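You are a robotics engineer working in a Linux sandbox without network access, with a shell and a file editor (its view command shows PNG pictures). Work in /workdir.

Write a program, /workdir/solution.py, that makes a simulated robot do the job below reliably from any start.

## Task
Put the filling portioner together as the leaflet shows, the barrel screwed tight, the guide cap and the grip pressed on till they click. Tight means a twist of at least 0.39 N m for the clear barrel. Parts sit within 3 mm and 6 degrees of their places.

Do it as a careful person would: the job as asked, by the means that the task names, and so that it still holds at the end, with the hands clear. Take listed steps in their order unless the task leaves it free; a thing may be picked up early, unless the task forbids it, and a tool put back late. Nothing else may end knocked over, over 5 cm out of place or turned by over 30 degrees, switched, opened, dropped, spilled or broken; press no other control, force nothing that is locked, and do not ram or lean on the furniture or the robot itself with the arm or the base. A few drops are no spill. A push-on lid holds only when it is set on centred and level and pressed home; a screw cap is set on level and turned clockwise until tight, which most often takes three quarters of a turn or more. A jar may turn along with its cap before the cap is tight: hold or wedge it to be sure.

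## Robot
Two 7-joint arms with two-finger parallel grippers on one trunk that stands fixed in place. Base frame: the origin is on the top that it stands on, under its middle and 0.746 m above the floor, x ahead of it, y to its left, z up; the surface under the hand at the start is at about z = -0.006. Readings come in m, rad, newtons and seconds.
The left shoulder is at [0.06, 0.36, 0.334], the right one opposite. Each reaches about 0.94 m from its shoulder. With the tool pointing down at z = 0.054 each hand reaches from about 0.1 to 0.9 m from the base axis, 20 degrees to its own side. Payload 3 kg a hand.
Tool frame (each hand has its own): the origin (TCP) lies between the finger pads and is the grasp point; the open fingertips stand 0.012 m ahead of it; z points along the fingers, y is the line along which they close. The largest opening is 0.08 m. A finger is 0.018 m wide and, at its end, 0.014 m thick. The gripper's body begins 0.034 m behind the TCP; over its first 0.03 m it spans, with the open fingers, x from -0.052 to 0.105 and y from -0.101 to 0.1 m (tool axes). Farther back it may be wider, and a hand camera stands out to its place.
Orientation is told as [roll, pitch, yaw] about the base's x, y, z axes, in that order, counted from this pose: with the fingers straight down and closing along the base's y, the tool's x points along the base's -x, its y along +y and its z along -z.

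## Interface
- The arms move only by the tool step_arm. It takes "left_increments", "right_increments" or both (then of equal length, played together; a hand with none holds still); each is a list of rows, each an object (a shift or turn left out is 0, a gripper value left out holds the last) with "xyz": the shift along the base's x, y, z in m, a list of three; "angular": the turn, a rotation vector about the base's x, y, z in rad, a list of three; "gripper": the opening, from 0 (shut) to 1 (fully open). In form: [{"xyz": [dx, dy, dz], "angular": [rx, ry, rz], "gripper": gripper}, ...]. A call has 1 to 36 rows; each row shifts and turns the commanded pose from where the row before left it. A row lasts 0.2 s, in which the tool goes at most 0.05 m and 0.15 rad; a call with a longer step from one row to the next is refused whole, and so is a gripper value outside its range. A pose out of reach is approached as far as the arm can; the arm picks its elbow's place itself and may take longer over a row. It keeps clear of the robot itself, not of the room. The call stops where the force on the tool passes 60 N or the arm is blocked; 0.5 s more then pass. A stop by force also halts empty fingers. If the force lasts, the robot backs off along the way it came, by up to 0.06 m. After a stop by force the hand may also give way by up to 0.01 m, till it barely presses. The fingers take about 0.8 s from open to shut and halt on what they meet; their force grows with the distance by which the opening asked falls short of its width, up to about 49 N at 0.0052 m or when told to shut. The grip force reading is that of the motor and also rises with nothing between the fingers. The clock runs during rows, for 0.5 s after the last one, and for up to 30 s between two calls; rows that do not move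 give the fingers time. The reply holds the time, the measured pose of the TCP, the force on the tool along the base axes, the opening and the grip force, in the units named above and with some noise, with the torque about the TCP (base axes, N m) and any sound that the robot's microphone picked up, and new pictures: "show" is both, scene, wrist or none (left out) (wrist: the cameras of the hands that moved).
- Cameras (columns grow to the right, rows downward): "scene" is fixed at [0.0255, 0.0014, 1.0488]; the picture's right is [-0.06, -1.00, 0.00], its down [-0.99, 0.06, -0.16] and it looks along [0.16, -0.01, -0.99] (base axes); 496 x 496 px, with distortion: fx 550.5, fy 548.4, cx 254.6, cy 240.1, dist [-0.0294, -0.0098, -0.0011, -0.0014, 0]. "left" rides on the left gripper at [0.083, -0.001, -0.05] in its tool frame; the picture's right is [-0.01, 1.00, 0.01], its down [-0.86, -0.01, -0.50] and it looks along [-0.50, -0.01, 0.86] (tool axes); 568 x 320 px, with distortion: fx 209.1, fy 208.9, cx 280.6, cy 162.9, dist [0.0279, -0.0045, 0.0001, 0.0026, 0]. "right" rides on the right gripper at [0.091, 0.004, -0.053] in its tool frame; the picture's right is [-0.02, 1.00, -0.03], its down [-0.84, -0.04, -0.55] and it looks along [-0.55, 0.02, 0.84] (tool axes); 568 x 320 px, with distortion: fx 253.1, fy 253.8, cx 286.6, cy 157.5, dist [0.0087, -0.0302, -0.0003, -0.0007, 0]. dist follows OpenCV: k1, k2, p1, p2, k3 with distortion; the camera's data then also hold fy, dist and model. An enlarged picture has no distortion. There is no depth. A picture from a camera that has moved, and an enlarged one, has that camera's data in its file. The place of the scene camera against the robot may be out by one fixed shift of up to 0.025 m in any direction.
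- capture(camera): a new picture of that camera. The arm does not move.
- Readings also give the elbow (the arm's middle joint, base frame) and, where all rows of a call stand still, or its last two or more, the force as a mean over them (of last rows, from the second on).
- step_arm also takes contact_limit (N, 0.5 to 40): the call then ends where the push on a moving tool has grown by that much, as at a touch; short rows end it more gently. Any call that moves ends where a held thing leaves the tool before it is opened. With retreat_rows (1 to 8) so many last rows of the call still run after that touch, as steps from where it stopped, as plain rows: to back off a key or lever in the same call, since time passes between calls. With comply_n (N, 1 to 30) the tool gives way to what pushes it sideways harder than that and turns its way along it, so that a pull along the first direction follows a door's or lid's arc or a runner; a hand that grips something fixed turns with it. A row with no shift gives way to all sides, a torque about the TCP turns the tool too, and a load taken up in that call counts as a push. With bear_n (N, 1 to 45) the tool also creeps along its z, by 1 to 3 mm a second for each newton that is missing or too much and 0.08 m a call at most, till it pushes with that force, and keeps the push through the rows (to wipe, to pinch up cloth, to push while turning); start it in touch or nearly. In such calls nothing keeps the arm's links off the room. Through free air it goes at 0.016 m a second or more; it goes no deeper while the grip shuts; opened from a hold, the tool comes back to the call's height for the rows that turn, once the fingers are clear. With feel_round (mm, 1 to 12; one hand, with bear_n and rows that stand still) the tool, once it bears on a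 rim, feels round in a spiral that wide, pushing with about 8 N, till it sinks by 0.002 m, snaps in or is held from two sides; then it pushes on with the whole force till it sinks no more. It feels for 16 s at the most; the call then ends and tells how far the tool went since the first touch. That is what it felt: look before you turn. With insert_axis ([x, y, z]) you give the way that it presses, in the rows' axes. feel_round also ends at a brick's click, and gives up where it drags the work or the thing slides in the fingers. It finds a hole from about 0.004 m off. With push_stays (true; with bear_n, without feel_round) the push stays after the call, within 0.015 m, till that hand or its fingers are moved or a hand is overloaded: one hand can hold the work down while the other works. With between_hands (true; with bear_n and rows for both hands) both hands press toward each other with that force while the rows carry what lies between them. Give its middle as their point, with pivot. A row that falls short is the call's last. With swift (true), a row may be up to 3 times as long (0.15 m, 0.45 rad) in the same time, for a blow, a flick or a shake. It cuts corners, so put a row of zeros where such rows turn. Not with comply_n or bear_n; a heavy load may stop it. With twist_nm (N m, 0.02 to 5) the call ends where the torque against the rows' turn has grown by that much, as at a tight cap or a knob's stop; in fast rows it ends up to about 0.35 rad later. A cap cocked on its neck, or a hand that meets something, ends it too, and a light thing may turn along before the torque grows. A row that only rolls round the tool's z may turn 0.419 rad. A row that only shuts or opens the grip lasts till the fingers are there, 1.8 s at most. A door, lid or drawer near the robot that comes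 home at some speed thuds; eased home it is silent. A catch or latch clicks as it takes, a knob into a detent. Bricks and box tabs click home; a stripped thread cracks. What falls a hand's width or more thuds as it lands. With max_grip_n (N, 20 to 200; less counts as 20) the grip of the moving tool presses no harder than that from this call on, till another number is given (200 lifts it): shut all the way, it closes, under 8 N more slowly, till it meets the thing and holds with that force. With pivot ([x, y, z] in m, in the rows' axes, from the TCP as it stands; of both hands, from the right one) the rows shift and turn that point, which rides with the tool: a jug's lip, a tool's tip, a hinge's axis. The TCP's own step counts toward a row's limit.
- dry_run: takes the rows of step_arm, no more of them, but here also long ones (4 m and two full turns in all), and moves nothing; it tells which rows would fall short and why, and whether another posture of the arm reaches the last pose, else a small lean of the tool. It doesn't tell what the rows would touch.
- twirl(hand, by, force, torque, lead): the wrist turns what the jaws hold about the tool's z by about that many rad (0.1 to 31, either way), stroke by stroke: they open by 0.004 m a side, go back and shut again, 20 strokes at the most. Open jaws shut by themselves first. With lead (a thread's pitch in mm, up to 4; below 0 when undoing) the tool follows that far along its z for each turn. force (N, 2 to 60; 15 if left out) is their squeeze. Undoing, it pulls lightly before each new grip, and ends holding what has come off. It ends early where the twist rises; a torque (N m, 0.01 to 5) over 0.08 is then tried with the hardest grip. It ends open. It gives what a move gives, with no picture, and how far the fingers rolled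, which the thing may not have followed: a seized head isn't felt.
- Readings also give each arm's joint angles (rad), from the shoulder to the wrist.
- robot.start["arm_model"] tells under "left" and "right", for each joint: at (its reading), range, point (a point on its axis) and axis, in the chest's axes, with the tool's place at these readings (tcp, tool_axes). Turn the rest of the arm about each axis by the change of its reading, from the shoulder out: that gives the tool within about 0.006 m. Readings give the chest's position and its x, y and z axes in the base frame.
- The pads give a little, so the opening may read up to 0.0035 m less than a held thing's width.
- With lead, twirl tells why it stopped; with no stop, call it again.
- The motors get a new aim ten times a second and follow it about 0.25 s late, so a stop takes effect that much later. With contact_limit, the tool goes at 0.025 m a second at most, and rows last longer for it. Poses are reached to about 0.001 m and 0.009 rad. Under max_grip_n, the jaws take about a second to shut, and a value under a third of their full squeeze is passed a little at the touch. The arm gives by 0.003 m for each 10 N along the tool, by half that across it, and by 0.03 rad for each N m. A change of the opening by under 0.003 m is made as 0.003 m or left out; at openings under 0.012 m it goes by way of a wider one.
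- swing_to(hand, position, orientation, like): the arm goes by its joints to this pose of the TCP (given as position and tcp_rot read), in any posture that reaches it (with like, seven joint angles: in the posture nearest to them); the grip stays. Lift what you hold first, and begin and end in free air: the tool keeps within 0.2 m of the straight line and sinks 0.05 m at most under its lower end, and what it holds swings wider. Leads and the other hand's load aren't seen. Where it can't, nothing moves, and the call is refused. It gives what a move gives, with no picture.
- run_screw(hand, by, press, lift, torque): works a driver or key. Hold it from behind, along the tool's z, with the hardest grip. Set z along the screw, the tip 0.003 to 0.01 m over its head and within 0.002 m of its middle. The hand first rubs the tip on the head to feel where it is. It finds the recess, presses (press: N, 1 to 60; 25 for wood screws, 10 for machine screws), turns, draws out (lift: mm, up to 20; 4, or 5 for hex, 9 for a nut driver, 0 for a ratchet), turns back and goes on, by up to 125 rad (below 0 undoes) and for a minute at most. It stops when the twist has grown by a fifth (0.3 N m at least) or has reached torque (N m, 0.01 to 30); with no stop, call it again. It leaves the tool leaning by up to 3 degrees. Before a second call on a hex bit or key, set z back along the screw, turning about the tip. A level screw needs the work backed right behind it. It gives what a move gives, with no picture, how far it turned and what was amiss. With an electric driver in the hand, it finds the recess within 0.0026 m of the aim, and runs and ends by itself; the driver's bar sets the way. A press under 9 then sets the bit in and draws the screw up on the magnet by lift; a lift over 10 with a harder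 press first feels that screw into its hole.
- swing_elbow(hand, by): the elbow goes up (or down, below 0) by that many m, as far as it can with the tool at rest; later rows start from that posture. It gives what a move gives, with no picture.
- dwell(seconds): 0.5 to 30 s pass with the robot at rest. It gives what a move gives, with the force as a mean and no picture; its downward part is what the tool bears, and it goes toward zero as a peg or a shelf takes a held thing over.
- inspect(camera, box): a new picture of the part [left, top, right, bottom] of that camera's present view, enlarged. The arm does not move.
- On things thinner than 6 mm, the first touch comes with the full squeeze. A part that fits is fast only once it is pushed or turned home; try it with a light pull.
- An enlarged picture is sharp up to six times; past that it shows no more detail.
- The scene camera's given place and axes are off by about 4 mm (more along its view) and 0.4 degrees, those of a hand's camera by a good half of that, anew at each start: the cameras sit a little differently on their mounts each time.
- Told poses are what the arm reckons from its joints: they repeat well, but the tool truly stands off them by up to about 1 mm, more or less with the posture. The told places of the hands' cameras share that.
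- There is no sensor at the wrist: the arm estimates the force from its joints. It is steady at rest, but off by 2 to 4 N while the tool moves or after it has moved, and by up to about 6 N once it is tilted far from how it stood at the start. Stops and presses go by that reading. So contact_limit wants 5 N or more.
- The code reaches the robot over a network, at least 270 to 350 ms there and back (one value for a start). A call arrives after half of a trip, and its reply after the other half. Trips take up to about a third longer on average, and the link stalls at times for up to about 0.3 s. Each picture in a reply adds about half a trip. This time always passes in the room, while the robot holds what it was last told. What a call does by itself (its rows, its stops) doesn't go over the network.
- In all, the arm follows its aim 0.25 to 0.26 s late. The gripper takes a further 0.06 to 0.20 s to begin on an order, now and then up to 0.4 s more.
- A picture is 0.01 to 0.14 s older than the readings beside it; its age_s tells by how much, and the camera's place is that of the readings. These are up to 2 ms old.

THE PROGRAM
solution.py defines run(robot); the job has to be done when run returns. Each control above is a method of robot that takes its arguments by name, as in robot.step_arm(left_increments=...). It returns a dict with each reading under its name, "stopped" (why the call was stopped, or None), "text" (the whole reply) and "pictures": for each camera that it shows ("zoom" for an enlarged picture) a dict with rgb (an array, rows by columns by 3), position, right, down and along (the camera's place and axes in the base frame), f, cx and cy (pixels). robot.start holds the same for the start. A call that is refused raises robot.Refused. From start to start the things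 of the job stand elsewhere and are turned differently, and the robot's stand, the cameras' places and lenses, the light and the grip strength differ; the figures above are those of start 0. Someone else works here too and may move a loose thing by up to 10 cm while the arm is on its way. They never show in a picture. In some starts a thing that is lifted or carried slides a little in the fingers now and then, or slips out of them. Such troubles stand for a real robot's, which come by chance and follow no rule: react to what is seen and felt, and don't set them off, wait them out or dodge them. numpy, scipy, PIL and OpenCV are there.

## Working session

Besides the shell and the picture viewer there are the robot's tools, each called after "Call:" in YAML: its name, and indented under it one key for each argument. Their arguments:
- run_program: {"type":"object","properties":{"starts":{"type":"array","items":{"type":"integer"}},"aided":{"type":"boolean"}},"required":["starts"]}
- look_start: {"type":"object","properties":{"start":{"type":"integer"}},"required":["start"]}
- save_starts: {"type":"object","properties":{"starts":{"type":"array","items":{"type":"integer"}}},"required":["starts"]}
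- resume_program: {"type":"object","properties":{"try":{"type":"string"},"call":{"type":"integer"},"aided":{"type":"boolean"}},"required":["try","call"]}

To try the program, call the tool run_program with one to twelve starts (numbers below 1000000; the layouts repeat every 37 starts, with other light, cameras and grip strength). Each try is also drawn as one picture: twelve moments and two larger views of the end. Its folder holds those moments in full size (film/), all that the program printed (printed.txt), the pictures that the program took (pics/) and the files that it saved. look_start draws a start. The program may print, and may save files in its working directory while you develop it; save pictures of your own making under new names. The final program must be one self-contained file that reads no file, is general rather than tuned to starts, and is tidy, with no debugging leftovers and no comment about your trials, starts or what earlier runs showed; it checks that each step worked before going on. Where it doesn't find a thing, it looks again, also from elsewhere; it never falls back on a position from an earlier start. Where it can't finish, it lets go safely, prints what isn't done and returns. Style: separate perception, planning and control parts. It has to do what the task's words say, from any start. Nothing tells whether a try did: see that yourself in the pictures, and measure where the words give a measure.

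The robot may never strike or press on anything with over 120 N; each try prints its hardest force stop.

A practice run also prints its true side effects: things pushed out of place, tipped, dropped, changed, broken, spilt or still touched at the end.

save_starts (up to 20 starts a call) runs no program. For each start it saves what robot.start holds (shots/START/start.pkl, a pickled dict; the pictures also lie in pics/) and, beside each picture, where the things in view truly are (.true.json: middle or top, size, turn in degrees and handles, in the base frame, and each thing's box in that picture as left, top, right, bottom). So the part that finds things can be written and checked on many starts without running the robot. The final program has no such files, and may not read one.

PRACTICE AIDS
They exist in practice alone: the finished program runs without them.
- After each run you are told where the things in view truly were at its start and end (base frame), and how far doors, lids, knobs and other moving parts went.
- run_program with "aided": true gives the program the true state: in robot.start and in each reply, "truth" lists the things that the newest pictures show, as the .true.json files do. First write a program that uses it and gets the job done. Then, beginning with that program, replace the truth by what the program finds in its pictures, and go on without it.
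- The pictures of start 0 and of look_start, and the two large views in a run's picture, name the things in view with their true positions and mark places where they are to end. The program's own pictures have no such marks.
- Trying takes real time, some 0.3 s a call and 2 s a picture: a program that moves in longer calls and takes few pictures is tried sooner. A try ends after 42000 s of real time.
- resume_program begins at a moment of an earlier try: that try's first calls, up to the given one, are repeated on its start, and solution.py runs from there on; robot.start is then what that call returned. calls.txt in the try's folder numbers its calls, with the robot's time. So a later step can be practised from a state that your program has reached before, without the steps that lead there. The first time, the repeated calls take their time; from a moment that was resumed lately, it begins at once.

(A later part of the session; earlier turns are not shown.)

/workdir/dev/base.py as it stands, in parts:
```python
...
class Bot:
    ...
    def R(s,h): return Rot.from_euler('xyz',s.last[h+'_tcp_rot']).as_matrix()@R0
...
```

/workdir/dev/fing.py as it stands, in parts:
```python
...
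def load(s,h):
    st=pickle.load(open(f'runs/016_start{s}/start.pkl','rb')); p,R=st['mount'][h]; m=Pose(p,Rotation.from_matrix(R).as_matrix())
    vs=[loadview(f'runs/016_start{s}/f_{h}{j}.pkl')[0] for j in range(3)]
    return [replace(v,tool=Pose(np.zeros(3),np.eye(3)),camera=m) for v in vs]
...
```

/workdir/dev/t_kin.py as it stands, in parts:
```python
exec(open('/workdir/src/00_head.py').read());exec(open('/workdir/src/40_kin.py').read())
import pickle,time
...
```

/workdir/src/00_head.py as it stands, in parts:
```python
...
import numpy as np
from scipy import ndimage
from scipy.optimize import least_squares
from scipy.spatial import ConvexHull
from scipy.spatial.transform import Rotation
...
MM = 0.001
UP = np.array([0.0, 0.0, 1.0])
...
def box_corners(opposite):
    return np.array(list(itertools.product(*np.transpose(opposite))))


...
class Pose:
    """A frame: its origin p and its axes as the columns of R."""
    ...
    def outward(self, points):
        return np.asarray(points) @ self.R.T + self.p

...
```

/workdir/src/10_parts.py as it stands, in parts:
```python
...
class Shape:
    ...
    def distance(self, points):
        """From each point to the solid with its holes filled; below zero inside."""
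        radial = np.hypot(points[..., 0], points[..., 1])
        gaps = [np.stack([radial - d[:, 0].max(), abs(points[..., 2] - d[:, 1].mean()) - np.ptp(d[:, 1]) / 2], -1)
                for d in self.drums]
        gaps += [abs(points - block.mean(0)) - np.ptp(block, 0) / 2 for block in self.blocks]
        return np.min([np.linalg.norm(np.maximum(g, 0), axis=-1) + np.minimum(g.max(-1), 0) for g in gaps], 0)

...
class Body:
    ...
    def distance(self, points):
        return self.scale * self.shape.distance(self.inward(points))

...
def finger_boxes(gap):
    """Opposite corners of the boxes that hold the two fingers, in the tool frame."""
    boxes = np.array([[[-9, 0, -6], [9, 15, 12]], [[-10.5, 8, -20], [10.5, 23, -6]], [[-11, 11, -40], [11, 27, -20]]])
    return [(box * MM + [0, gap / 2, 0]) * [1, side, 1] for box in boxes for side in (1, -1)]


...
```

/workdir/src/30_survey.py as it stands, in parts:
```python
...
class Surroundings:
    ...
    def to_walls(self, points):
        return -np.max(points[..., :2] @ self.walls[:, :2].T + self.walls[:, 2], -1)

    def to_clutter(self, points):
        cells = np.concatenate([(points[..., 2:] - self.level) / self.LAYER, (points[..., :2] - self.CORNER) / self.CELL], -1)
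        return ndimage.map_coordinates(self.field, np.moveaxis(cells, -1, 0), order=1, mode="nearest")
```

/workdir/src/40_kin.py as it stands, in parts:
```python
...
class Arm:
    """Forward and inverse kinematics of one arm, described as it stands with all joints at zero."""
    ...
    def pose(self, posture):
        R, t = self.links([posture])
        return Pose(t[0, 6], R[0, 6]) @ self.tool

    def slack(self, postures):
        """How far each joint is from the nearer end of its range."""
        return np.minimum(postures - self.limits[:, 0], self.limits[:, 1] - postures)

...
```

```bash
cd /workdir && cat dev/e2.py dev/e4.py dev/fing3.py dev/t_map.py dev/lg.sh; ls runs/014_start29 runs/016_start13 data/close14 pics | head -150
```

```text
def run(robot):
    import time
    b=Bot(robot); d=robot.start
    chest=Pose(np.array(d['chest position']),np.array(d['chest axes']).T)
    A={h:Arm(d['arm_model'][h],chest) for h in HANDS}
    mount={}
    for h in HANDS:
        p=d['pictures'][h]
        mount[h]=A[h].pose(d['arm_model'][h]['at']).inverse()@Pose(p['position'],np.c_[p['right'],p['down'],p['along']])
    def best(h,P):
        Q=A[h].postures(P,0.01); c=10*np.sum(np.maximum(0,0.35-A[h].slack(Q))**2,1)+0.5*abs(Q[:,2])+0.3*abs(Q[:,4])+0.1*abs(Q[:,0])
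        return Q[c.argmin()]
    def go(h,q):
        P=A[h].pose(q); t=time.time()
        try: b.swing(h,P.p,P.R,q)
        except robot.Refused as e: log('REFUSED',e); print('refused',e)
        log('   dq',b.q(h)-q,'dp',b.pos(h)-P.p,'real',time.time()-t)
    up={h+'_increments':[{'xyz':[-0.01,0,(0.43-b.pos(h)[2])/5]}]*5 for h in HANDS}
    b.upd(robot.step_arm(**up))
    park=np.array([0,-0.5,0,2.1,0,1.54,0])
    for h in HANDS: go(h,park)
    for h,sg in zip(HANDS,(1,-1)):
        m=mount[h]; lean0=np.arctan2(-m.R[0,2],m.R[2,2])
        for k,(c,yaw,dl) in enumerate([((0.27,0.38,0.5),0,-0.1),((0.13,0.15,0.47),-1.2,-0.1),((0.3,0.12,0.47),-0.3,-0.1),((0.55,0.08,0.48),-3.14,0),((0.55,0.33,0.48),-3.0,0)]):
            R=tool_axes(yaw*sg,lean0+dl); P=Pose(np.array(c)*[1,sg,1]-R@m.p,R)
            go(h,best(h,P)); t=time.time(); b.cap(h,f'v_{h}{k}'); log('pic',time.time()-t)
            if k==0:
                p=pickle.load(open(f'v_{h}0.pkl','rb'))
                for j,y in enumerate((0.047,-0.047)): b.zoom(h,p,b.pos(h)+b.R(h)@[0,y,0],0.02,f'f_{h}{j}')
                b.grip(h,0.015); p=b.cap(h); b.zoom(h,p,b.pos(h),0.02,f'f_{h}2'); b.grip(h,0.08)
        go(h,park)
    b.cap('scene','v_scene'); pickle.dump({k:v for k,v in d.items() if k!='pictures'}|{'mount':{h:(mount[h].p,mount[h].R) for h in HANDS}},open('start.pkl','wb'))
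    import json; json.dump(b.truth,open('truth.json','w'))
    if TEST:
        h='right'
        go(h,best(h,Pose(np.array([0.35,-0.1,0.3]),tool_axes(0.7))))
        P0=np.array([0.35,-0.1,0.3]); rng=np.random.default_rng(0)
        cmd=P0.copy()
        for k in range(6):
            tgt=P0+np.r_[rng.uniform(-0.002,0.002,2),0]
            aim=tgt.copy()
            for it in range(4):
                d=aim-cmd; cmd=aim.copy(); w=np.array([0.004,0.004,0.004]) if k%2 else np.array([0,0,0.008])
                b.upd(robot.step_arm(right_increments=[{'xyz':(w+d).tolist()},{}]+[{'xyz':(-w/2).tolist()}]*2))
                e=tgt-b.pos(h); log('dither',k,it,e*1000,b.last['right_tcp_rot']); aim+=e
def run(robot):
    b=Bot(robot); d=pickle.load(open('/workdir/shots/29/start.pkl','rb'))
    chest=Pose(np.array(d['chest position']),np.array(d['chest axes']).T)
    A={h:Arm(d['arm_model'][h],chest) for h in HANDS}
    def best(h,P):
        Q=A[h].postures(P,0.01); c=10*np.sum(np.maximum(0,0.35-A[h].slack(Q))**2,1)+0.5*abs(Q[:,2])+0.3*abs(Q[:,4])+0.1*abs(Q[:,0])
        return Q[c.argmin()]
    def go(h,P):
        q=best(h,P) if isinstance(P,Pose) else P
        P=A[h].pose(q); b.swing(h,P.p,P.R,q)
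    def tr(*ns):
        for n in ns: log('   TRUTH',n,[v for k,v in b.truth[n].items() if k not in('name','box','size')])
    z0=Z0; S=1.06; park=np.array([0,-0.5,0,2.1,0,1.54,0]); h='right'
    def neck():
        t=b.truth['portioner stand']; a=np.radians(t['yaw']); return np.array(t['centre'][:2])-0.01*S*np.array([-np.sin(a),np.cos(a)])
    def pick(n,yaw,zg,w=0,force=20,top=0.2):
        t=b.truth[n]; c=np.array(t['centre']); log('== PICK',n)
        go(h,Pose(np.r_[c[:2],top]+[0.08*(n[0]=='s'),0,0],tool_axes(yaw)))
        b.grip(h,min(0.08,t['size'][0]+0.015) if n!='piston' else 0.03)
        b.move(h,np.r_[c[:2],z0+zg+0.04],tool_axes(yaw),step=0.03);b.move(h,np.r_[c[:2],z0+zg],tool_axes(yaw),step=0.005,contact_limit=10)
        b.grip(h,w,max_grip_n=force)
        b.move(h,np.r_[c[:2],top]+[0.08*(n[0]=='s'),0,0],step=0.03)
    def place(n,zg,seat,lead,at=None,top=0.2,limit=8,extra=0.004):
        yaw=1.2; log('== PLACE',n)
        c=neck() if at is None else np.array(b.truth[at]['centre'][:2])
        go(h,Pose(np.r_[c,top],tool_axes(yaw)))
        b.move(h,np.r_[c,z0+seat*S+zg+lead*S],tool_axes(yaw),step=0.03)
        b.cap(h,n.split()[-1]+n[0]+'_over'); tr(n)
        e=c-np.array(b.truth[n]['centre'][:2])
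        if np.abs(e).max()>0.0007: b.rows(h,[{'xyz':[*e,0.005]},{},{'xyz':[0,0,-0.005]}])
        k=int((lead*S+extra)/0.003)
        b.rows(h,[{'xyz':[0,0,-0.003]}]*k,contact_limit=limit)
        b.cap(h,n.split()[-1]+n[0]+'_down'); tr(n)
    def leave(n,top=0.2):
        b.grip(h,min(0.08,b.last[h+'_finger_gap']+0.012))
        b.move(h,np.r_[b.pos(h)[:2],top],step=0.03)
        p=b.cap(h); b.zoom(h,p,b.truth[n]['centre'],0.045,n.split()[-1]+n[0]+'_left'); tr(n,'portioner stand')
    if STAGE==0:
        up={k+'_increments':[{'xyz':[-0.01,0,(0.43-b.pos(k)[2])/5]}]*5 for k in HANDS}
        b.upd(robot.step_arm(**up))
        for k in HANDS: go(k,park)
        go('left',[0,-0.6,0,1.8,0,1.54,0])
    b.cap('scene');b.cap('left');b.cap('right')
    import json
    b.truth={**json.load(open('/workdir/data/layouts.json'))['29'],**b.truth}
    if STAGE<=1:
        for n,yaw,zg,seat,lead in [('steel nozzle',1.57,0.046,0.054,0.036),('red valve',1.0,0.024,0.084,0.015),('white seal ring',3.8,0.0135,0.093,0.015)][2*STAGE:]:
            pick(n,yaw if n[0]!='s' else 3.0,zg); place(n,zg,seat,lead); leave(n)
        n='clear barrel'; t=b.truth[n]; a=np.radians(t['yaw']); c=np.array(t['centre'])+0.022*heading(a)+UP*0.002
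        R=tool_axes(a+np.pi,-0.35)
        go(h,Pose(c-R[:,2]*0.06+UP*0.1,R)); b.grip(h,0.08)
        b.move(h,c-R[:,2]*0.06,R); b.move(h,c,R,step=0.005,contact_limit=10)
        b.cap(h,'barrel_pre'); b.grip(h,0,max_grip_n=200); b.move(h,c+UP*0.15); b.cap(h,'barrel_held'); tr(n)
        R=tool_axes(4.4,-0.35+np.radians(94)); spot=np.array([0.36,0.15,0.25]); b.move(h,spot,R)
        b.cap(h,'barrel_up'); tr(n)
        b.move(h,np.r_[spot[:2],0.1],R); b.move(h,np.r_[spot[:2],0.06],R,step=0.003,contact_limit=8); b.cap(h,'barrel_set'); tr(n)
        b.grip(h,0.08); b.move(h,b.pos(h)-R[:,2]*0.08); b.move(h,b.pos(h)+UP*0.15); b.cap(h,'barrel_stands'); tr(n)
        pick(n,1.2,0.095,force=200,top=0.25); place(n,0.095,0.0725,0.036,top=0.25)
__name__='x'; exec(open('/workdir/dev/fing.py').read())
def lines(g):
    a,yp,yb,ys,yo,d1,d2,a2=g; z=-6
    return [[(a,yp,z),(a,yp,8)],[(a,yb,z),(a,yb,8)],[(a,0,z),(a,8,z)],[(-a,0,z),(-a,8,z)],[(a,ys,z),(-a,ys,z)],
      [(a,ys,z),(a2,ys+d1,-20)],[(-a,ys,z),(-a2,ys+d1,-20)],[(a,yo,z),(a2,yo+d2,-20)],[(a,0,z),(-a,0,z)]]
g=np.array([8.7,9.1,14,7.8,15.2,9.3,9.3,8.7])
D={(s,h):load(s,h) for s in (13,14,17,19,24,31,32,35) for h in HANDS}
def cam(v,x): return replace(v,tool=None,camera=Pose(x[:3],turn(x[3:6]) if len(x)>3 else np.eye(3))@v.camera)
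C={};EF={}
W=Wire(lines(g))
for k,vs in D.items():
    t=time.time()
    EF[k]=EdgeFitter(lambda x:[(cam(v,x),fingers(v,W),()) for v in vs],np.zeros(3),[.003]*3);f=EF[k].search([.008]*3,[21]*3).refine()
    C[k]=f.values
for it in range(3):
    for width in (5,3,2,1.5,1.2):
        N=np.eye(8)*4; p=np.zeros(8)
        for k,vs in D.items():
            E=EF[k]
            for v,sl in zip(vs,E.slopes):
                c=cam(v,C[k])
                def px(x,t=0):
                    W=Wire(lines(x)); return np.concatenate([c.project(b.outward(W.points+t*W.tangents)) for b in fingers(v,W)])
                at=px(g); n=unit(px(g,1e-4)-at)[:,::-1]*[1,-1]; ok=c.shows(at,3)
                J=np.stack([np.sum((px(g+0.01*e)-at)*n,1)/0.01 for e in np.eye(8)],1)[ok]
                off,sure=E._match(sl,at[ok],n[ok],width); N+=(J.T*sure)@J; p+=(J.T*sure)@off
        g=g+np.linalg.solve(N,p)
    print(g)
    W=Wire(lines(g))
    for k,vs in D.items():
        f=EdgeFitter(lambda x:[(cam(v,x),fingers(v,W),()) for v in vs],np.r_[C[k][:3],0,0,0],[.003]*3+[.004]*3).refine((0.4,0.25,0.15,0.1,0.1)); C[k]=f.values
        if it==2:
            f2=EdgeFitter(lambda x:[(cam(v,x),fingers(v,W),()) for v in vs[:2]],np.zeros(6),[.003]*3+[.004]*3).search([.008]*3,[21]*3).refine()
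            print(k,f.values*1000,f.errors[3:]*1000,'%.2f'%f.support,(f2.values-f.values)*1000)
A=np.array(list(C.values()))*1000; print(A.mean(0),A.std(0))
sheet([overlay(cam(v,C[k]),fingers(v,W),size=400) for k in [(13,'left'),(35,'right')] for v in D[k]],3)
exec(open('/workdir/dev/lib.py').read())
import os
ims=[]
for r in RUNS:
    s=r.split('start')[1]
    vs,T=survey(r); O=[Overview(v) for v in vs]; z0=T['portioner stand']['foot_top_z'][0]
    F=find_things([STAND],O,-0.004,1.0); sc=F[STAND].scale/1.025
    F.update(find_things(PARTS,O,-0.004,sc,F.values()))
    bad=[x.name for x in PARTS if x not in F or np.linalg.norm(F[x].middle[:2]-T[x.name]['centre'][:2])>0.012]
    t=time.time(); S=Surroundings(O,-0.004,list(F.values())); print(s,bad,'%.1f'%(time.time()-t),len(S.walls),end='; ')
    pickle.dump(({k.name:(b.pose.p,b.pose.R,b.scale) for k,b in F.items()},S.__dict__),open(f'data/world{s}.pkl','wb'))
    im=cv2.applyColorMap(np.uint8(np.sqrt(S.heights/0.32)*255),cv2.COLORMAP_TURBO)[...,::-1].copy(); im[S.heights==0]=40; im[S.to_walls(S.places)<0]=128
    ims.append(np.ascontiguousarray(im[::-1,::-1]))
sheet(ims,4)
sed -e 's/"[a-z]* joints allow[^"]*"//' -e "s/'head pan[^']*'//" -e "s/'hardest press[^']*'//" -e "s/'stops so far[^']*'//" -e 's/\[[, ]*\]$//' $1
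data/close14:
barrelc_a.pkl
barrelc_a.png
barrelc_az.pkl
barrelc_az.png
barrelc_b.pkl
barrelc_b.png
barrelc_bz.pkl
barrelc_bz.png
barrelc_held.pkl
barrelc_held.png
barrelc_heldz.pkl
barrelc_heldz.png
barrelc_pre.pkl
barrelc_pre.png
barrelc_prez.pkl
barrelc_prez.png
barrelc_side0.pkl
barrelc_side0.png
barrelc_side0z.pkl
barrelc_side0z.png
barrelc_side1.pkl
barrelc_side1.png
barrelc_side1z.pkl
barrelc_side1z.png
capb_a.pkl
capb_a.png
capb_az.pkl
capb_az.png
capb_b.pkl
capb_b.png
capb_bz.pkl
capb_bz.png
capb_held.pkl
capb_held.png
capb_heldz.pkl
capb_heldz.png
capb_pre.pkl
capb_pre.png
capb_prez.pkl
capb_prez.png
capb_side0.pkl
capb_side0.png
capb_side0z.pkl
capb_side0z.png
capb_side1.pkl
capb_side1.png
capb_side1z.pkl
capb_side1z.png
gripr_a.pkl
gripr_a.png
gripr_az.pkl
gripr_az.png
gripr_b.pkl
gripr_b.png
gripr_bz.pkl
gripr_bz.png
gripr_held.pkl
gripr_held.png
gripr_heldz.pkl
gripr_heldz.png
gripr_pre.pkl
gripr_pre.png
gripr_prez.pkl
gripr_prez.png
gripr_side0.pkl
gripr_side0.png
gripr_side0z.pkl
gripr_side0z.png
gripr_side1.pkl
gripr_side1.png
gripr_side1z.pkl
gripr_side1z.png
nozzles_a.pkl
nozzles_a.png
nozzles_az.pkl
nozzles_az.png
nozzles_b.pkl
nozzles_b.png
nozzles_bz.pkl
nozzles_bz.png
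nozzles_held.pkl
nozzles_held.png
nozzles_heldz.pkl
nozzles_heldz.png
nozzles_pre.pkl
nozzles_pre.png
nozzles_prez.pkl
nozzles_prez.png
nozzles_side0.pkl
nozzles_side0.png
nozzles_side0z.pkl
nozzles_side0z.png
nozzles_side1.pkl
nozzles_side1.png
nozzles_side1z.pkl
nozzles_side1z.png
pistonp_a.pkl
pistonp_a.png
pistonp_az.pkl
pistonp_az.png
pistonp_b.pkl
pistonp_b.png
pistonp_bz.pkl
pistonp_bz.png
pistonp_held.pkl
pistonp_held.png
pistonp_heldz.pkl
pistonp_heldz.png
pistonp_pre.pkl
pistonp_pre.png
pistonp_prez.pkl
pistonp_prez.png
pistonp_side0.pkl
pistonp_side0.png
pistonp_side0z.pkl
pistonp_side0z.png
pistonp_side1.pkl
pistonp_side1.png
pistonp_side1z.pkl
pistonp_side1z.png
ringb_held.pkl
ringb_held.png
ringb_heldz.pkl
ringb_heldz.png
ringb_pre.pkl
ringb_pre.png
ringb_prez.pkl
ringb_prez.png
ringb_side0.pkl
ringb_side0.png
ringb_side0z.pkl
ringb_side0z.png
ringb_side1.pkl
ringb_side1.png
ringb_side1z.pkl
ringb_side1z.png
ringw_a.pkl
ringw_a.png
ringw_az.pkl
ringw_az.png
ringw_b.pkl
ringw_b.png
ringw_bz.pkl
ringw_bz.png
sleeveb_a.pkl
sleeveb_a.png
sleeveb_az.pkl
sleeveb_az.png
sleeveb_b.pkl
```

View /workdir/start0/pics/000_scene.png

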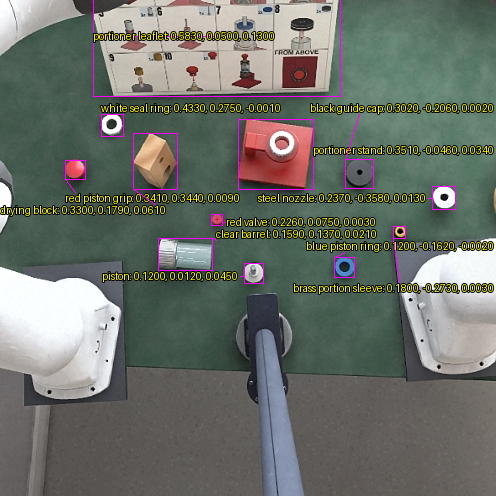

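```bash
cd /workdir && ls runs/014_start29; tail -25 runs/014_start29/calls.txt | cut -c1-160; sh dev/lg.sh runs/014_start29/log.txt | tail -32 | cut -c1-330; head -c 300 solution.py; grep -n "STAGE *=\|Z0 *=" solution.py; python3 -c "
import json
for k,v in json.load(open('data/layouts.json'))['29'].items(): print(k,v['centre'],v['size'],v['yaw'])"
```

```text
barrel_held.pkl
barrel_held.png
barrel_pre.pkl
barrel_pre.png
barrel_set.pkl
barrel_set.png
barrel_stands.pkl
barrel_stands.png
barrel_up.pkl
barrel_up.png
barrelc_over.pkl
barrelc_over.png
calls.txt
film
film.png
log.txt
pics
printed.txt
ringw_down.pkl
ringw_down.png
ringw_left.pkl
ringw_left.png
ringw_over.pkl
ringw_over.png
solution.py
60 102.8 s step_arm
61 104.2 s step_arm
62 107.4 s step_arm
63 107.7 s capture
64 109.9 s step_arm
65 111.5 s step_arm
66 111.9 s capture
67 116.8 s step_arm
68 117.1 s capture
69 118.5 s step_arm
70 120.2 s step_arm
71 120.5 s capture
72 122.2 s step_arm
73 123.5 s step_arm
74 125.1 s step_arm
75 125.5 s capture
76 130.2 s swing_to
77 131.3 s step_arm
78 133.2 s step_arm
79 135.6 s step_arm
80 137.5 s step_arm
81 139.7 s step_arm
82 141.5 s swing_to
83 142.7 s step_arm
84 143.0 s capture
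   TRUTH white seal ring [[0.192, 0.092, 0.098], 87.0, 0, [0.091, 0.104]]
rows1 t 93.0 [0.1908 0.0928 0.1044] [0.002, -0.003, 1.194] F [-1.6, 1.1, -0.7] T [-0.23, -0.17, 0.08] gap 0.0572 0.0 q [1.063, 0.218, 0.211, 2.498, -0.105, 0.429, 0.169] None 
rows4 t 94.7 [0.1904 0.0921 0.1998] [0.0, 0.001, 1.194] F [-1.1, 0.3, -0.9] T [-0.14, -0.07, 0.03] gap 0.0572 0.0 q [1.035, -0.023, 0.255, 2.477, 0.01, 0.688, 0.089] None 
   TRUTH white seal ring [[0.192, 0.092, 0.097], 87.0, 0, [0.091, 0.102]]
   TRUTH portioner stand [[0.201, 0.093, 0.037], -84.0, 0, [-0.007, 0.082]]
swing t 101.4 [0.3269 0.2737 0.1816] [-0.002, -0.349, -1.608] F [-0.1, 1.2, -1.9] T [-0.29, -0.07, 0.05] gap 0.0572 0.1 q [1.107, 0.827, 0.15, 1.175, -0.213, 1.487, -3.393] None 
rows1 t 102.8 [0.3269 0.2737 0.1815] [-0.002, -0.349, -1.608] F [0.0, 1.1, -2.0] T [-0.3, -0.05, 0.04] gap 0.08 0.0 q [1.108, 0.827, 0.15, 1.175, -0.213, 1.485, -3.393] None 
rows3 t 104.2 [0.3266 0.2733 0.0818] [-0.002, -0.352, -1.601] F [0.1, 0.9, -1.8] T [-0.09, -0.17, 0.07] gap 0.08 0.1 q [1.126, 0.962, 0.117, 1.196, -0.213, 1.333, -3.386] None 
rows13 t 107.4 [0.3259 0.2592 0.0429] [0.007, -0.347, -1.604] F [-0.8, 2.8, -0.9] T [-0.43, -0.17, 0.05] gap 0.08 0.0 q [1.112, 0.972, 0.12, 1.286, -0.236, 1.225, -3.367] stopped in row 12 (right hand): the force on the tool changed by as much as was asked; the commanded pose now lies on the row's line, as far along as the tool 
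rows1 t 109.9 [0.3254 0.2595 0.0431] [0.007, -0.347, -1.609] F [-1.0, 1.8, -0.9] T [-0.33, 0.01, 0.13] gap 0.0478 43.6 q [1.11, 0.972, 0.122, 1.285, -0.234, 1.227, -3.363] None 
rows4 t 111.5 [0.3256 0.253  0.1748] [0.005, -0.347, -1.609] F [-0.9, 0.4, -3.4] T [-0.19, 0.01, -0.03] gap 0.0478 44.2 q [1.073, 0.75, 0.171, 1.328, -0.23, 1.408, -3.381] None 
   TRUTH clear barrel [[0.327, 0.224, 0.154], 66.0, 94, [0.118, 0.19]]
rows12 t 116.8 [0.3611 0.1498 0.2512] [-0.012, 1.291, -1.895] F [-1.5, -0.8, 1.3] T [-0.48, 0.21, -0.27] gap 0.0478 43.4 q [-0.56, 1.475, 1.445, 2.323, -2.861, 0.503, -1.752] None 
   TRUTH clear barrel [[0.369, 0.171, 0.223], -106.0, 2, [0.169, 0.278]]
rows4 t 118.5 [0.361  0.1501 0.2142] [0.007, 1.283, -1.867] F [-2.9, -2.2, 1.2] T [-0.34, 0.07, -0.3] gap 0.0478 44.2 q [-0.588, 1.724, 1.379, 2.318, -2.862, 0.538, -2.014] None ['right hand out of reach, approached as far as the arm can: row 2 (row 2: joint 2, 5 at its end (1 is at the shoulder); short by 0.039 m and 0.017 rad)
rows36 t 120.2 [0.3623 0.1499 0.2033] [-0.012, 1.262, -1.887] F [-1.9, -1.4, 1.5] T [-0.41, 0.15, -0.13] gap 0.0478 43.7 q [-0.583, 1.717, 1.363, 2.306, -2.857, 0.532, -2.012] None ['right hand out of reach, approached as far as the arm can: row 4 (row 4: joint 2, 5 at its end (1 is at the shoulder); short by 0.006 m and 0.017 r
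   TRUTH clear barrel [[0.37, 0.17, 0.175], -105.0, 3, [0.12, 0.23]]
rows1 t 122.2 [0.3622 0.1499 0.2034] [-0.014, 1.262, -1.887] F [-1.9, -1.4, 2.4] T [-0.37, 0.13, -0.13] gap 0.0798 0.1 q [-0.583, 1.717, 1.363, 2.306, -2.857, 0.532, -2.012] None [, 'heard: thud']
rows2 t 123.5 [0.3378 0.0759 0.2252] [-0.014, 1.264, -1.89] F [-2.1, -1.9, 1.5] T [-0.24, 0.15, -0.25] gap 0.0798 0.0 q [-0.817, 1.595, 1.363, 2.538, -2.852, 0.499, -1.944] None 
rows4 t 125.1 [0.3384 0.076  0.376 ] [-0.014, 1.258, -1.887] F [-2.0, -1.0, 2.3] T [-0.35, 0.04, -0.25] gap 0.0798 0.1 q [-0.857, 1.358, 1.74, 2.548, -2.351, 0.478, -2.014] None 
   TRUTH clear barrel [[0.393, 0.087, 0.023], -170.0, 94, [-0.024, 0.069]]
== PICK clear barrel
swing t 130.2 [0.3932 0.0867 0.2504] [0.0, 0.0, 1.202] F [-0.7, -0.3, -2.5] T [0.05, -0.27, -0.04] gap 0.0798 0.0 q [0.894, 0.12, 0.038, 2.138, -0.005, 0.881, -0.267] None 
rows1 t 131.3 [0.3934 0.0876 0.2504] [0.0, -0.002, 1.201] F [-0.4, 0.3, -1.2] T [0.01, -0.2, 0.02] gap 0.0798 0.1 q [0.892, 0.124, 0.038, 2.136, -0.005, 0.881, -0.265] None 
rows5 t 133.2 [0.3924 0.086  0.127 ] [0.0, 0.0, 1.201] F [-0.9, 1.9, -0.1] T [-0.29, -0.09, 0.03] gap 0.0798 0.1 q [0.881, 0.34, 0.047, 2.201, -0.028, 0.599, -0.251] None 
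rows8 t 135.6 [0.393  0.0874 0.0884] [0.0, 0.0, 1.201] F [0.1, 0.8, -1.8] T [-0.14, 0.0, 0.12] gap 0.0798 0.0 q [0.881, 0.429, 0.047, 2.19, -0.038, 0.522, -0.243] None 
rows1 t 137.5 [0.393  0.0874 0.0886] [0.0, -0.002, 1.201] F [0.0, 0.9, -1.7] T [-0.15, 0.0, 0.11] gap 0.0 34.0 q [0.881, 0.429, 0.047, 2.19, -0.038, 0.522, -0.243] None 
rows6 t 139.7 [0.393  0.0864 0.2499] [0.0, -0.002, 1.201] F [-0.5, -0.9, -2.2] T [0.12, -0.03, 0.01] gap 0.0 34.2 q [0.852, 0.12, 0.08, 2.142, -0.012, 0.878, -0.262] None 
== PLACE clear barrel
swing t 141.5 [0.1903 0.092  0.2503] [-0.001, -0.002, 1.201] F [-0.3, 1.1, -2.0] T [-0.07, -0.05, -0.07] gap 0.0 34.3 q [1.244, -0.119, 0.045, 2.436, 0.005, 0.822, 0.086] None 
rows2 t 142.7 [0.1904 0.0914 0.2027] [0.0, -0.002, 1.201] F [-1.2, 1.0, -1.8] T [-0.15, -0.13, -0.06] gap 0.0 33.5 q [1.234, -0.03, 0.054, 2.478, 0.002, 0.693, 0.087] None 
   TRUTH clear barrel [[0.393, 0.087, 0.023], -170.0, 94, [-0.024, 0.069]]
"""Assembles the filling portioner with two arms and their hand cameras.

Sections: geometry and part models, perception, planning, control, the job itself.
Lengths are in metres, angles in radians, all in the robot's base frame unless said otherwise.
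"""
import itertools
from dataclasses import datportioner stand [0.201, 0.093, 0.037] [0.138, 0.148, 0.089] -84.0
steel nozzle [0.221, 0.321, 0.014] [0.048, 0.048, 0.041] -179.0
red valve [0.242, -0.098, 0.002] [0.022, 0.022, 0.019] -116.0
white seal ring [0.401, -0.098, -0.002] [0.047, 0.047, 0.01] -123.0
piston [0.357, -0.174, 0.05] [0.042, 0.042, 0.113] -40.0
blue piston ring [0.545, -0.247, -0.002] [0.042, 0.042, 0.01] -147.0
brass portion sleeve [0.419, 0.011, 0.002] [0.023, 0.023, 0.019] -161.0
clear barrel [0.325, 0.231, 0.023] [0.063, 0.063, 0.106] 88.0
black guide cap [0.357, -0.276, 0.001] [0.06, 0.06, 0.017] 152.0
red piston grip [0.54, -0.118, 0.01] [0.04, 0.04, 0.034] 156.0
portioner leaflet [0.613, 0.177, 0.12] [0.403, 0.185, 0.254] -92.0
drying block [0.385, 0.287, 0.011] [0.148, 0.068, 0.036] -70.0
small bamboo basket [0.567, -0.585, 0.019] [0.162, 0.162, 0.051] -63.0
```

View /workdir/runs/014_start29/film.png

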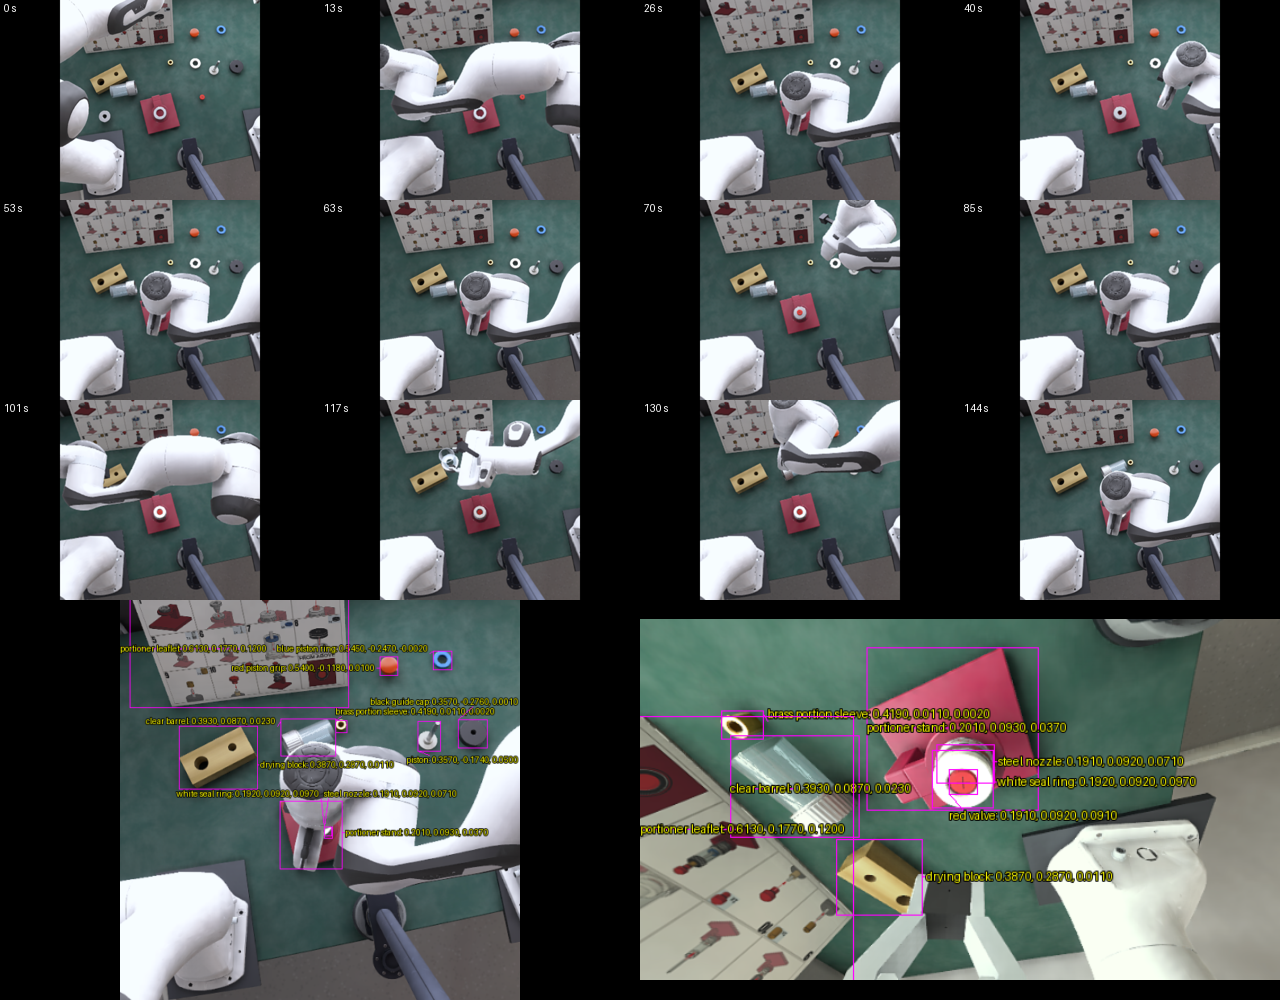

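```bash
cd /workdir && cat > tmp/t.py <<'E'
exec(open('/workdir/dev/lib.py').read())
d=pickle.load(open('shots/29/start.pkl','rb'))
print(d.keys()); print(d['arm_model']['right']['tcp'],d['arm_model']['right']['tool_axes'],d['right_position'],d['arm_model']['right']['at'])
chest=Pose(np.array(d['chest position']),np.array(d['chest axes']).T)
A=Arm(d['arm_model']['right'],chest)
for q in ([0,-0.5,0,2.1,0,1.54,0],[0,-0.5,0,1.6,0,2.0,0],[0,-0.4,0,1.4,0,1.6,0],[0,-0.5,0,1.6,0,1.2,0]):
    P=A.pose(q); print(q,P.p,P.R[:,2],P.R[:,0])
print({k:v for k,v in d['pictures']['right'].items() if k!='rgb'})
p=pickle.load(open('runs/016_start13/f_left0.pkl','rb')); print({k:(v.shape if k=='rgb' else v) for k,v in p.items() if k!='truth'})
print(d['text'])
E
python3 tmp/t.py; head -c 1500 runs/014_start29/log.txt
```

```text
dict_keys(['stopped', 'text', 't', 'left_position', 'left_tcp_rot', 'left_ft_force', 'left_torque', 'left_finger_gap', 'left_gripper_force', 'left_joint angles', 'left_elbow', 'right_position', 'right_tcp_rot', 'right_ft_force', 'right_torque', 'right_finger_gap', 'right_gripper_force', 'right_joint angles', 'right_elbow', 'chest position', 'chest axes', 'pictures', 'arm_model'])
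[0.4753, -0.3272, -0.0104] [[-1.0, -0.0003, 0.0003], [-0.0003, 1.0, 0.0], [-0.0003, 0.0, -1.0]] [0.4753, -0.3272, 0.3237] [0.01187, -0.38816, 0.06353, 2.49931, 0.0281, 1.03009, 0.05585]
[0, -0.5, 0, 2.1, 0, 1.54, 0] [ 0.455 -0.36   0.515] [ 0.001 -0.    -1.   ] [-1.     0.    -0.001]
[0, -0.5, 0, 1.6, 0, 2.0, 0] [ 0.382 -0.36   0.695] [ 0.041 -0.    -0.999] [-0.999  0.    -0.041]
[0, -0.4, 0, 1.4, 0, 1.6, 0] [ 0.474 -0.36   0.802] [ 0.515 -0.    -0.857] [-0.857  0.    -0.515]
[0, -0.5, 0, 1.6, 0, 1.2, 0] [ 0.499 -0.36   0.826] [ 0.746 -0.    -0.666] [-0.666  0.    -0.746]
{'position': array([ 0.389, -0.323,  0.377]), 'right': array([-0.091,  0.996,  0.005]), 'down': array([0.84 , 0.074, 0.538]), 'along': array([ 0.535,  0.053, -0.843]), 'f': 197.7, 'cx': 301.0, 'cy': 156.1, 'fy': 197.4, 'dist': array([ 0.006,  0.008, -0.002, -0.   ,  0.   ]), 'model': 'radial', 'age_s': 0.094}
{'position': array([0.269, 0.38 , 0.499]), 'right': array([0.053, 0.999, 0.004]), 'down': array([ 0.993, -0.053,  0.106]), 'along': array([ 0.106, -0.001, -0.994]), 'f': 539.0, 'cx': -43.9, 'cy': -93.1, 'age_s': 0.021, 'rgb': (319, 568, 3), 'tcp': array([0.322, 0.385, 0.419]), 'R': array([[-0.899,  0.001, -0.439],
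       [ 0.002,  1.   , -0.001],
       [ 0.439, -0.002, -0.899]]), 'gap': 0.0801, 'cam': 'left'}
t: 0.0
left_position: [0.5532, 0.1133, 0.2697]
left_tcp_rot: [0.0, 0.0, 0.0]
left_ft_force: [0.0, 0.0, 0.0]
left_torque: [0.0, 0.0, 0.0]
left_finger_gap: 0.08
left_gripper_force: 0.0
left_joint angles: [0.394, 0.079, 0.07, 2.14, -0.007, 0.923, 0.468]
left_elbow: [0.1571, 0.3137, 0.643]
right_position: [0.4753, -0.3272, 0.3237]
right_tcp_rot: [0.0, 0.0, 0.0]
right_ft_force: [0.0, 0.0, 0.0]
right_torque: [0.0, 0.0, 0.0]
right_finger_gap: 0.08
right_gripper_force: 0.0
right_joint angles: [0.012, -0.387, 0.063, 2.499, 0.028, 1.03, 0.056]
right_elbow: [0.0171, -0.3549, 0.658]
chest position: [-0.0, -0.0001, 0.3339]
chest axes: [[1.0, -0.0001, 0.0], [0.0001, 1.0, 0.0], [0.0, 0.0, 1.0]]
== PICK white seal ring
swing t 69.9 [ 0.4007 -0.0978  0.2002] [0.0, 0.002, -2.484] F [-1.9, 0.4, -2.1] T [-0.18, -0.17, -0.04] gap 0.0322 0.1 q [0.628, -0.134, 0.028, 2.611, 0.007, 0.663, -3.15] None []
rows1 t 71.2 [ 0.4006 -0.0978  0.2   ] [0.0, 0.002, -2.484] F [-1.8, 0.3, -2.1] T [-0.16, -0.16, -0.03] gap 0.0622 0.1 q [0.628, -0.133, 0.028, 2.609, 0.007, 0.663, -3.149] None ["right joints allow a turn about the tool's z of: [5.236, -0.524]"]
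rows6 t 73.3 [ 0.4014 -0.0982  0.0462] [0.0, -0.003, -2.484] F [-0.6, -0.2, -1.5] T [0.0, -0.06, -0.04] gap 0.0622 0.0 q [0.614, 0.314, 0.031, 2.601, -0.04, 0.23, -3.115] None ["right joints allow a turn about the tool's z of: [6.109, -1.396]"]
rows8 t 75.8 [ 0.4014 -0.0979  0.0066] [0.0, -0.002, -2.484] F [-0.8, -1.3, -1.4] T [0.07, -0.05, 0.02] gap 0.0622 0.1 q [0.62, 0.445, 0.021, 2.564, -0.066, 0.136, -3.096] None ["right joints allow a turn about the tool's z of: [6.109, -1.396]"]
rows1 t 77.8 [ 0.4015 -0.0979  0.0063] [0.0, -0.002, -2.484] F [-0.5, -1.1, -1.7] T [0.09, -0.02, 0.03] gap 0.0454 21.5 q [0.62, 0.447, 0.021, 2.564, -0.066, 0.133, -3.096] None ["right joints allow a turn about the tool's z of: [6.109, -1.396]"]
rows7 t 80.0 [ 0.4004 -0.0983  0.2009] [0.0, 0.0, -2.482] F [0.0, 1.5, -2.8] T [-0.18, -0.01, -0.06] gap 0.0454 21.0 q [0.6, -0.136, 0.056, 2.611, 0.012, 0.667, -3.154] None ["right joints allow a turn about the tool's z of: [5.236, -0.524]"]
== PLACE white seal ring
swing t 85.5 [0.1907 0.0923 0.2   ] [0.0, 0
```

```bash
cd /workdir && cat > src/45_space.py <<'E'

# ======================================================================================
# Planning: free space and routes
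# ======================================================================================

PARKED = np.array([0.0, -0.5, 0.0, 1.6, 0.0, 2.0, 0.0])

# Balls (x, y, z, radius in mm) round the right arm's base and links, from its shoulder with all joints at zero.
BASE_BALLS = [(0, 0, -300, 88), (0, 0, -240, 82), (-70, 0, -290, 90)]
LINK_BALLS = [[(0, -80, 0, 60), (0, -30, 0, 60), (0, 0, -70, 60), (0, 0, -120, 62), (0, 0, -170, 62)],
              [(0, 30, 0, 60), (0, 80, 0, 60), (0, 20, 65, 60), (0, 0, 120, 60), (0, 0, 170, 60)],
              [(0, 0, 216, 60), (20, 15, 260, 55), (80, 60, 316, 55), (80, 20, 316, 55)],
              [(2, 0, 411, 60), (82, -20, 316, 55), (82, -60, 316, 55), (25, -20, 365, 55)],
              [(0, 55, 700, 60), (0, 75, 700, 60), (0, 0, 480, 60), (0, 35, 525, 55), (0, 65, 570, 42), (0, 90, 630, 40)],
              [(0, 0, 700, 52), (-80, 0, 710, 52), (-80, 0, 665, 54)],
              [(-88, 0, 770, 50), (-88, -60, 787, 32), (-88, 45, 787, 25)]]
# Balls round the hand, in the tool frame.
HAND_BALLS = [(0, y, -84, 33) for y in range(-72, 73, 36)] + [(-34, 0, -70, 24)]
PALM_BALLS = [(0, y, -57, 24) for y in range(-81, 82, 27)]
POLE_BALLS = [(0, 0, -15, 58), (-15, 0, 40, 45), (-25, 0, 85, 48)] + [(-60, 0, z, 42) for z in range(130, 1100, 40)]


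def balls(rows):
    return np.array(rows, float) * MM


def points_as_balls(points):
    return np.c_[points, np.zeros(len(points))]


class Figure:
    """The balls that cover one arm, its hand and what that holds."""

    def __init__(self, arm, camera, gap, load=None):
        mirror = [1, -np.sign(arm.shoulder[1]), 1, 1]
        self.arm = arm
        self.base = balls(BASE_BALLS) * mirror + np.r_[arm.shoulder, 0]
        links = [balls(rows) * mirror + np.r_[arm.shoulder, 0] for rows in LINK_BALLS]
        housing = camera.outward([0, 0, -14 * MM])
        hand = np.r_[balls(HAND_BALLS), [np.r_[housing, 25 * MM], np.r_[(housing + [0.03, 0, -0.11]) / 2, 18 * MM]]]
        jaws = [box_corners(box) for box in finger_boxes(gap)]
        if load is not None:
            jaws += [load.outward(piece[::2]) for piece in load.shape.pieces]
        jaws = np.r_[balls(PALM_BALLS), points_as_balls(np.unique(np.concatenate(jaws).round(3), axis=0))]
        self.on_tool = np.r_[hand, jaws]
        links[6] = np.r_[links[6], np.c_[arm.tool.outward(self.on_tool[:, :3]), self.on_tool[:, 3]]]
        self.link = np.repeat(np.arange(7), [len(rows) for rows in links])
        self.at_zero, self.radii = np.concatenate(links)[:, :3], np.concatenate(links)[:, 3]
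        self.jaw_count = len(jaws)

    def centres(self, postures):
        R, t = self.arm.links(postures)
        return np.einsum("nbij,bj->nbi", R[:, self.link], self.at_zero) + t[:, self.link]

    def standing(self, posture):
        """All the balls that have some size, at one posture."""
        return np.r_[self.base, np.c_[self.centres([posture])[0], self.radii][self.radii > 0]]


class Space:
    """Tells how much room one arm has. The jaws and their load may touch the bodies named as work."""

    ROUTE_ROOM = 0.025

    def __init__(self, figure, other_arm, surroundings, bodies, work=()):
        self.figure, self.arm, self.surroundings, self.bodies, self.work = figure, figure.arm, surroundings, bodies, work
        self.fixed = np.r_[other_arm, balls(POLE_BALLS)]
        self.own = np.r_[figure.base, [np.r_[self.arm.shoulder - drop * UP, 0.065] for drop in (0.07, 0.12, 0.17)]]

    @staticmethod
    def _to_balls(centres, others):
        return (cdist(centres.reshape(-1, 3), others[:, :3]) - others[:, 3]).min(1).reshape(centres.shape[:2])

    def _gaps(self, centres, radii):
        """For each row of balls, ending with the tool's: the room to the table and the room to all else."""
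        tool = np.s_[:, -len(self.figure.on_tool):]
        room = np.minimum(self.surroundings.to_walls(centres), self.surroundings.to_clutter(centres))
        for body in (*self.bodies, *self.work):
            near = np.linalg.norm(centres - body.middle, axis=-1) < 0.17 + radii
            if any(body is piece for piece in self.work):
                near[:, -self.figure.jaw_count:] = False
            if near.any():
                room[near] = np.minimum(room[near], body.distance(centres[near]))
        room = np.minimum(room, self._to_balls(centres, self.fixed) - 4 * MM)
        room[tool] = np.minimum(room[tool], self._to_balls(centres[tool], self.own) - 4 * MM)
        over_table = centres[..., 2] - self.surroundings.level
        return np.min(over_table - 1.15 * radii, 1), np.min(room - 1.1 * radii, 1) - 3 * MM

    def tool_room(self, poses):
        on_tool = self.figure.on_tool
        return self._gaps(np.array([pose.outward(on_tool[:, :3]) for pose in poses]), on_tool[:, 3])

    def room(self, postures):
        centres, radii, link = self.figure.centres(postures), self.figure.radii, self.figure.link
        to_table, to_rest = self._gaps(centres, radii)
        upper, lower = link < 3, (link > 4) & (radii > 0)
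        apart = np.linalg.norm(centres[:, upper, None] - centres[:, None, lower], axis=-1)
        return to_table, np.minimum(to_rest, np.min(apart - radii[upper, None] - radii[lower], (1, 2)))

    def _free_between(self, start, end):
        """Whether the straight way in joint space keeps its distance; near its ends less will do."""
        rough = self.figure.centres(np.linspace(start, end, 6))
        length = np.linalg.norm(np.diff(rough, axis=0), axis=-1).max(1).sum()
        for spacing in (0.12, 0.02):
            gone = np.linspace(0, length, int(length / spacing) + 2)
            room = np.minimum(*self.room(np.linspace(start, end, len(gone))))
            wanted = np.minimum(room[0] + 0.1 * gone, room[-1] + 0.1 * gone[::-1]) - 3 * MM
            if np.any(room < np.minimum(wanted, self.ROUTE_ROOM)):
                return False
        return True

    def route(self, start, goal):
        """Postures that lead to the goal by straight ways in joint space, or None."""
        if self._free_between(start, goal):
            return [goal]
        random = np.random.default_rng(0)
        share, lift, scatter = random.random((3, 400, 1))
        vias = start + np.clip(1.6 * share - 0.3, 0, 1) * (goal - start)
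        vias += lift * (PARKED - vias) * [0, 1, 1, 1, 1, 1, 0] + 0.5 * scatter ** 2 * random.normal(size=vias.shape)
        vias = vias[(self.arm.slack(vias).min(1) > 0.1) & (np.minimum(*self.room(vias)) > 1.6 * self.ROUTE_ROOM)]
        detours = np.linalg.norm(vias - start, axis=1) + np.linalg.norm(vias - goal, axis=1)
        after_start, before_goal = [], []
        for via in vias[np.argsort(detours + 0.01 * np.arange(len(vias)))][:80]:
            reached, leads_on = self._free_between(start, via), self._free_between(via, goal)
            if reached and leads_on:
                return [via, goal]
            pairs = [(via, last) for last in before_goal if reached] + [(first, via) for first in after_start if leads_on]
            for pair in pairs[-3:]:
                if self._free_between(*pair):
                    return [*pair, goal]
            after_start += [via] * reached
            before_goal += [via] * leads_on
        return None

E
sed -i 's/^from scipy.optimize import least_squares$//; s/^from scipy.spatial import ConvexHull$/from scipy.spatial import ConvexHull\nfrom scipy.spatial.distance import cdist/' src/00_head.py && python3 - <<'E'
s=open('/workdir/src/00_head.py').read().replace("from scipy import ndimage\n\n","from scipy import ndimage\n")
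open('/workdir/src/00_head.py','w').write(s)
E
head -16 src/00_head.py; ls runs/003_start7 runs/005_start14 | head -40; ls tmp | head -80
```

```text
"""Assembles the filling portioner with two arms and their hand cameras.

Sections: geometry and part models, perception, planning, control, the job itself.
Lengths are in metres, angles in radians, all in the robot's base frame unless said otherwise.
"""
import itertools
from dataclasses import dataclass, replace

import cv2
import numpy as np
from scipy import ndimage
from scipy.spatial import ConvexHull
from scipy.spatial.distance import cdist
from scipy.spatial.transform import Rotation

# ======================================================================================
runs/003_start7:
calls.txt
film
film.png
pics
printed.txt
solution.py

runs/005_start14:
barrelc_a.pkl
barrelc_a.png
barrelc_az.pkl
barrelc_az.png
barrelc_b.pkl
barrelc_b.png
barrelc_bz.pkl
barrelc_bz.png
calls.txt
capb_a.pkl
capb_a.png
capb_az.pkl
capb_az.png
capb_b.pkl
capb_b.png
capb_bz.pkl
capb_bz.png
film
film.png
gripr_a.pkl
gripr_a.png
gripr_az.pkl
gripr_az.png
gripr_b.pkl
gripr_b.png
gripr_bz.pkl
gripr_bz.png
l0.pkl
l0.png
log.txt
nozzles_a.pkl
a.png
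b.png
grid.py
m0.png
m1.png
m2.png
m3.png
mont.py
t.py
```

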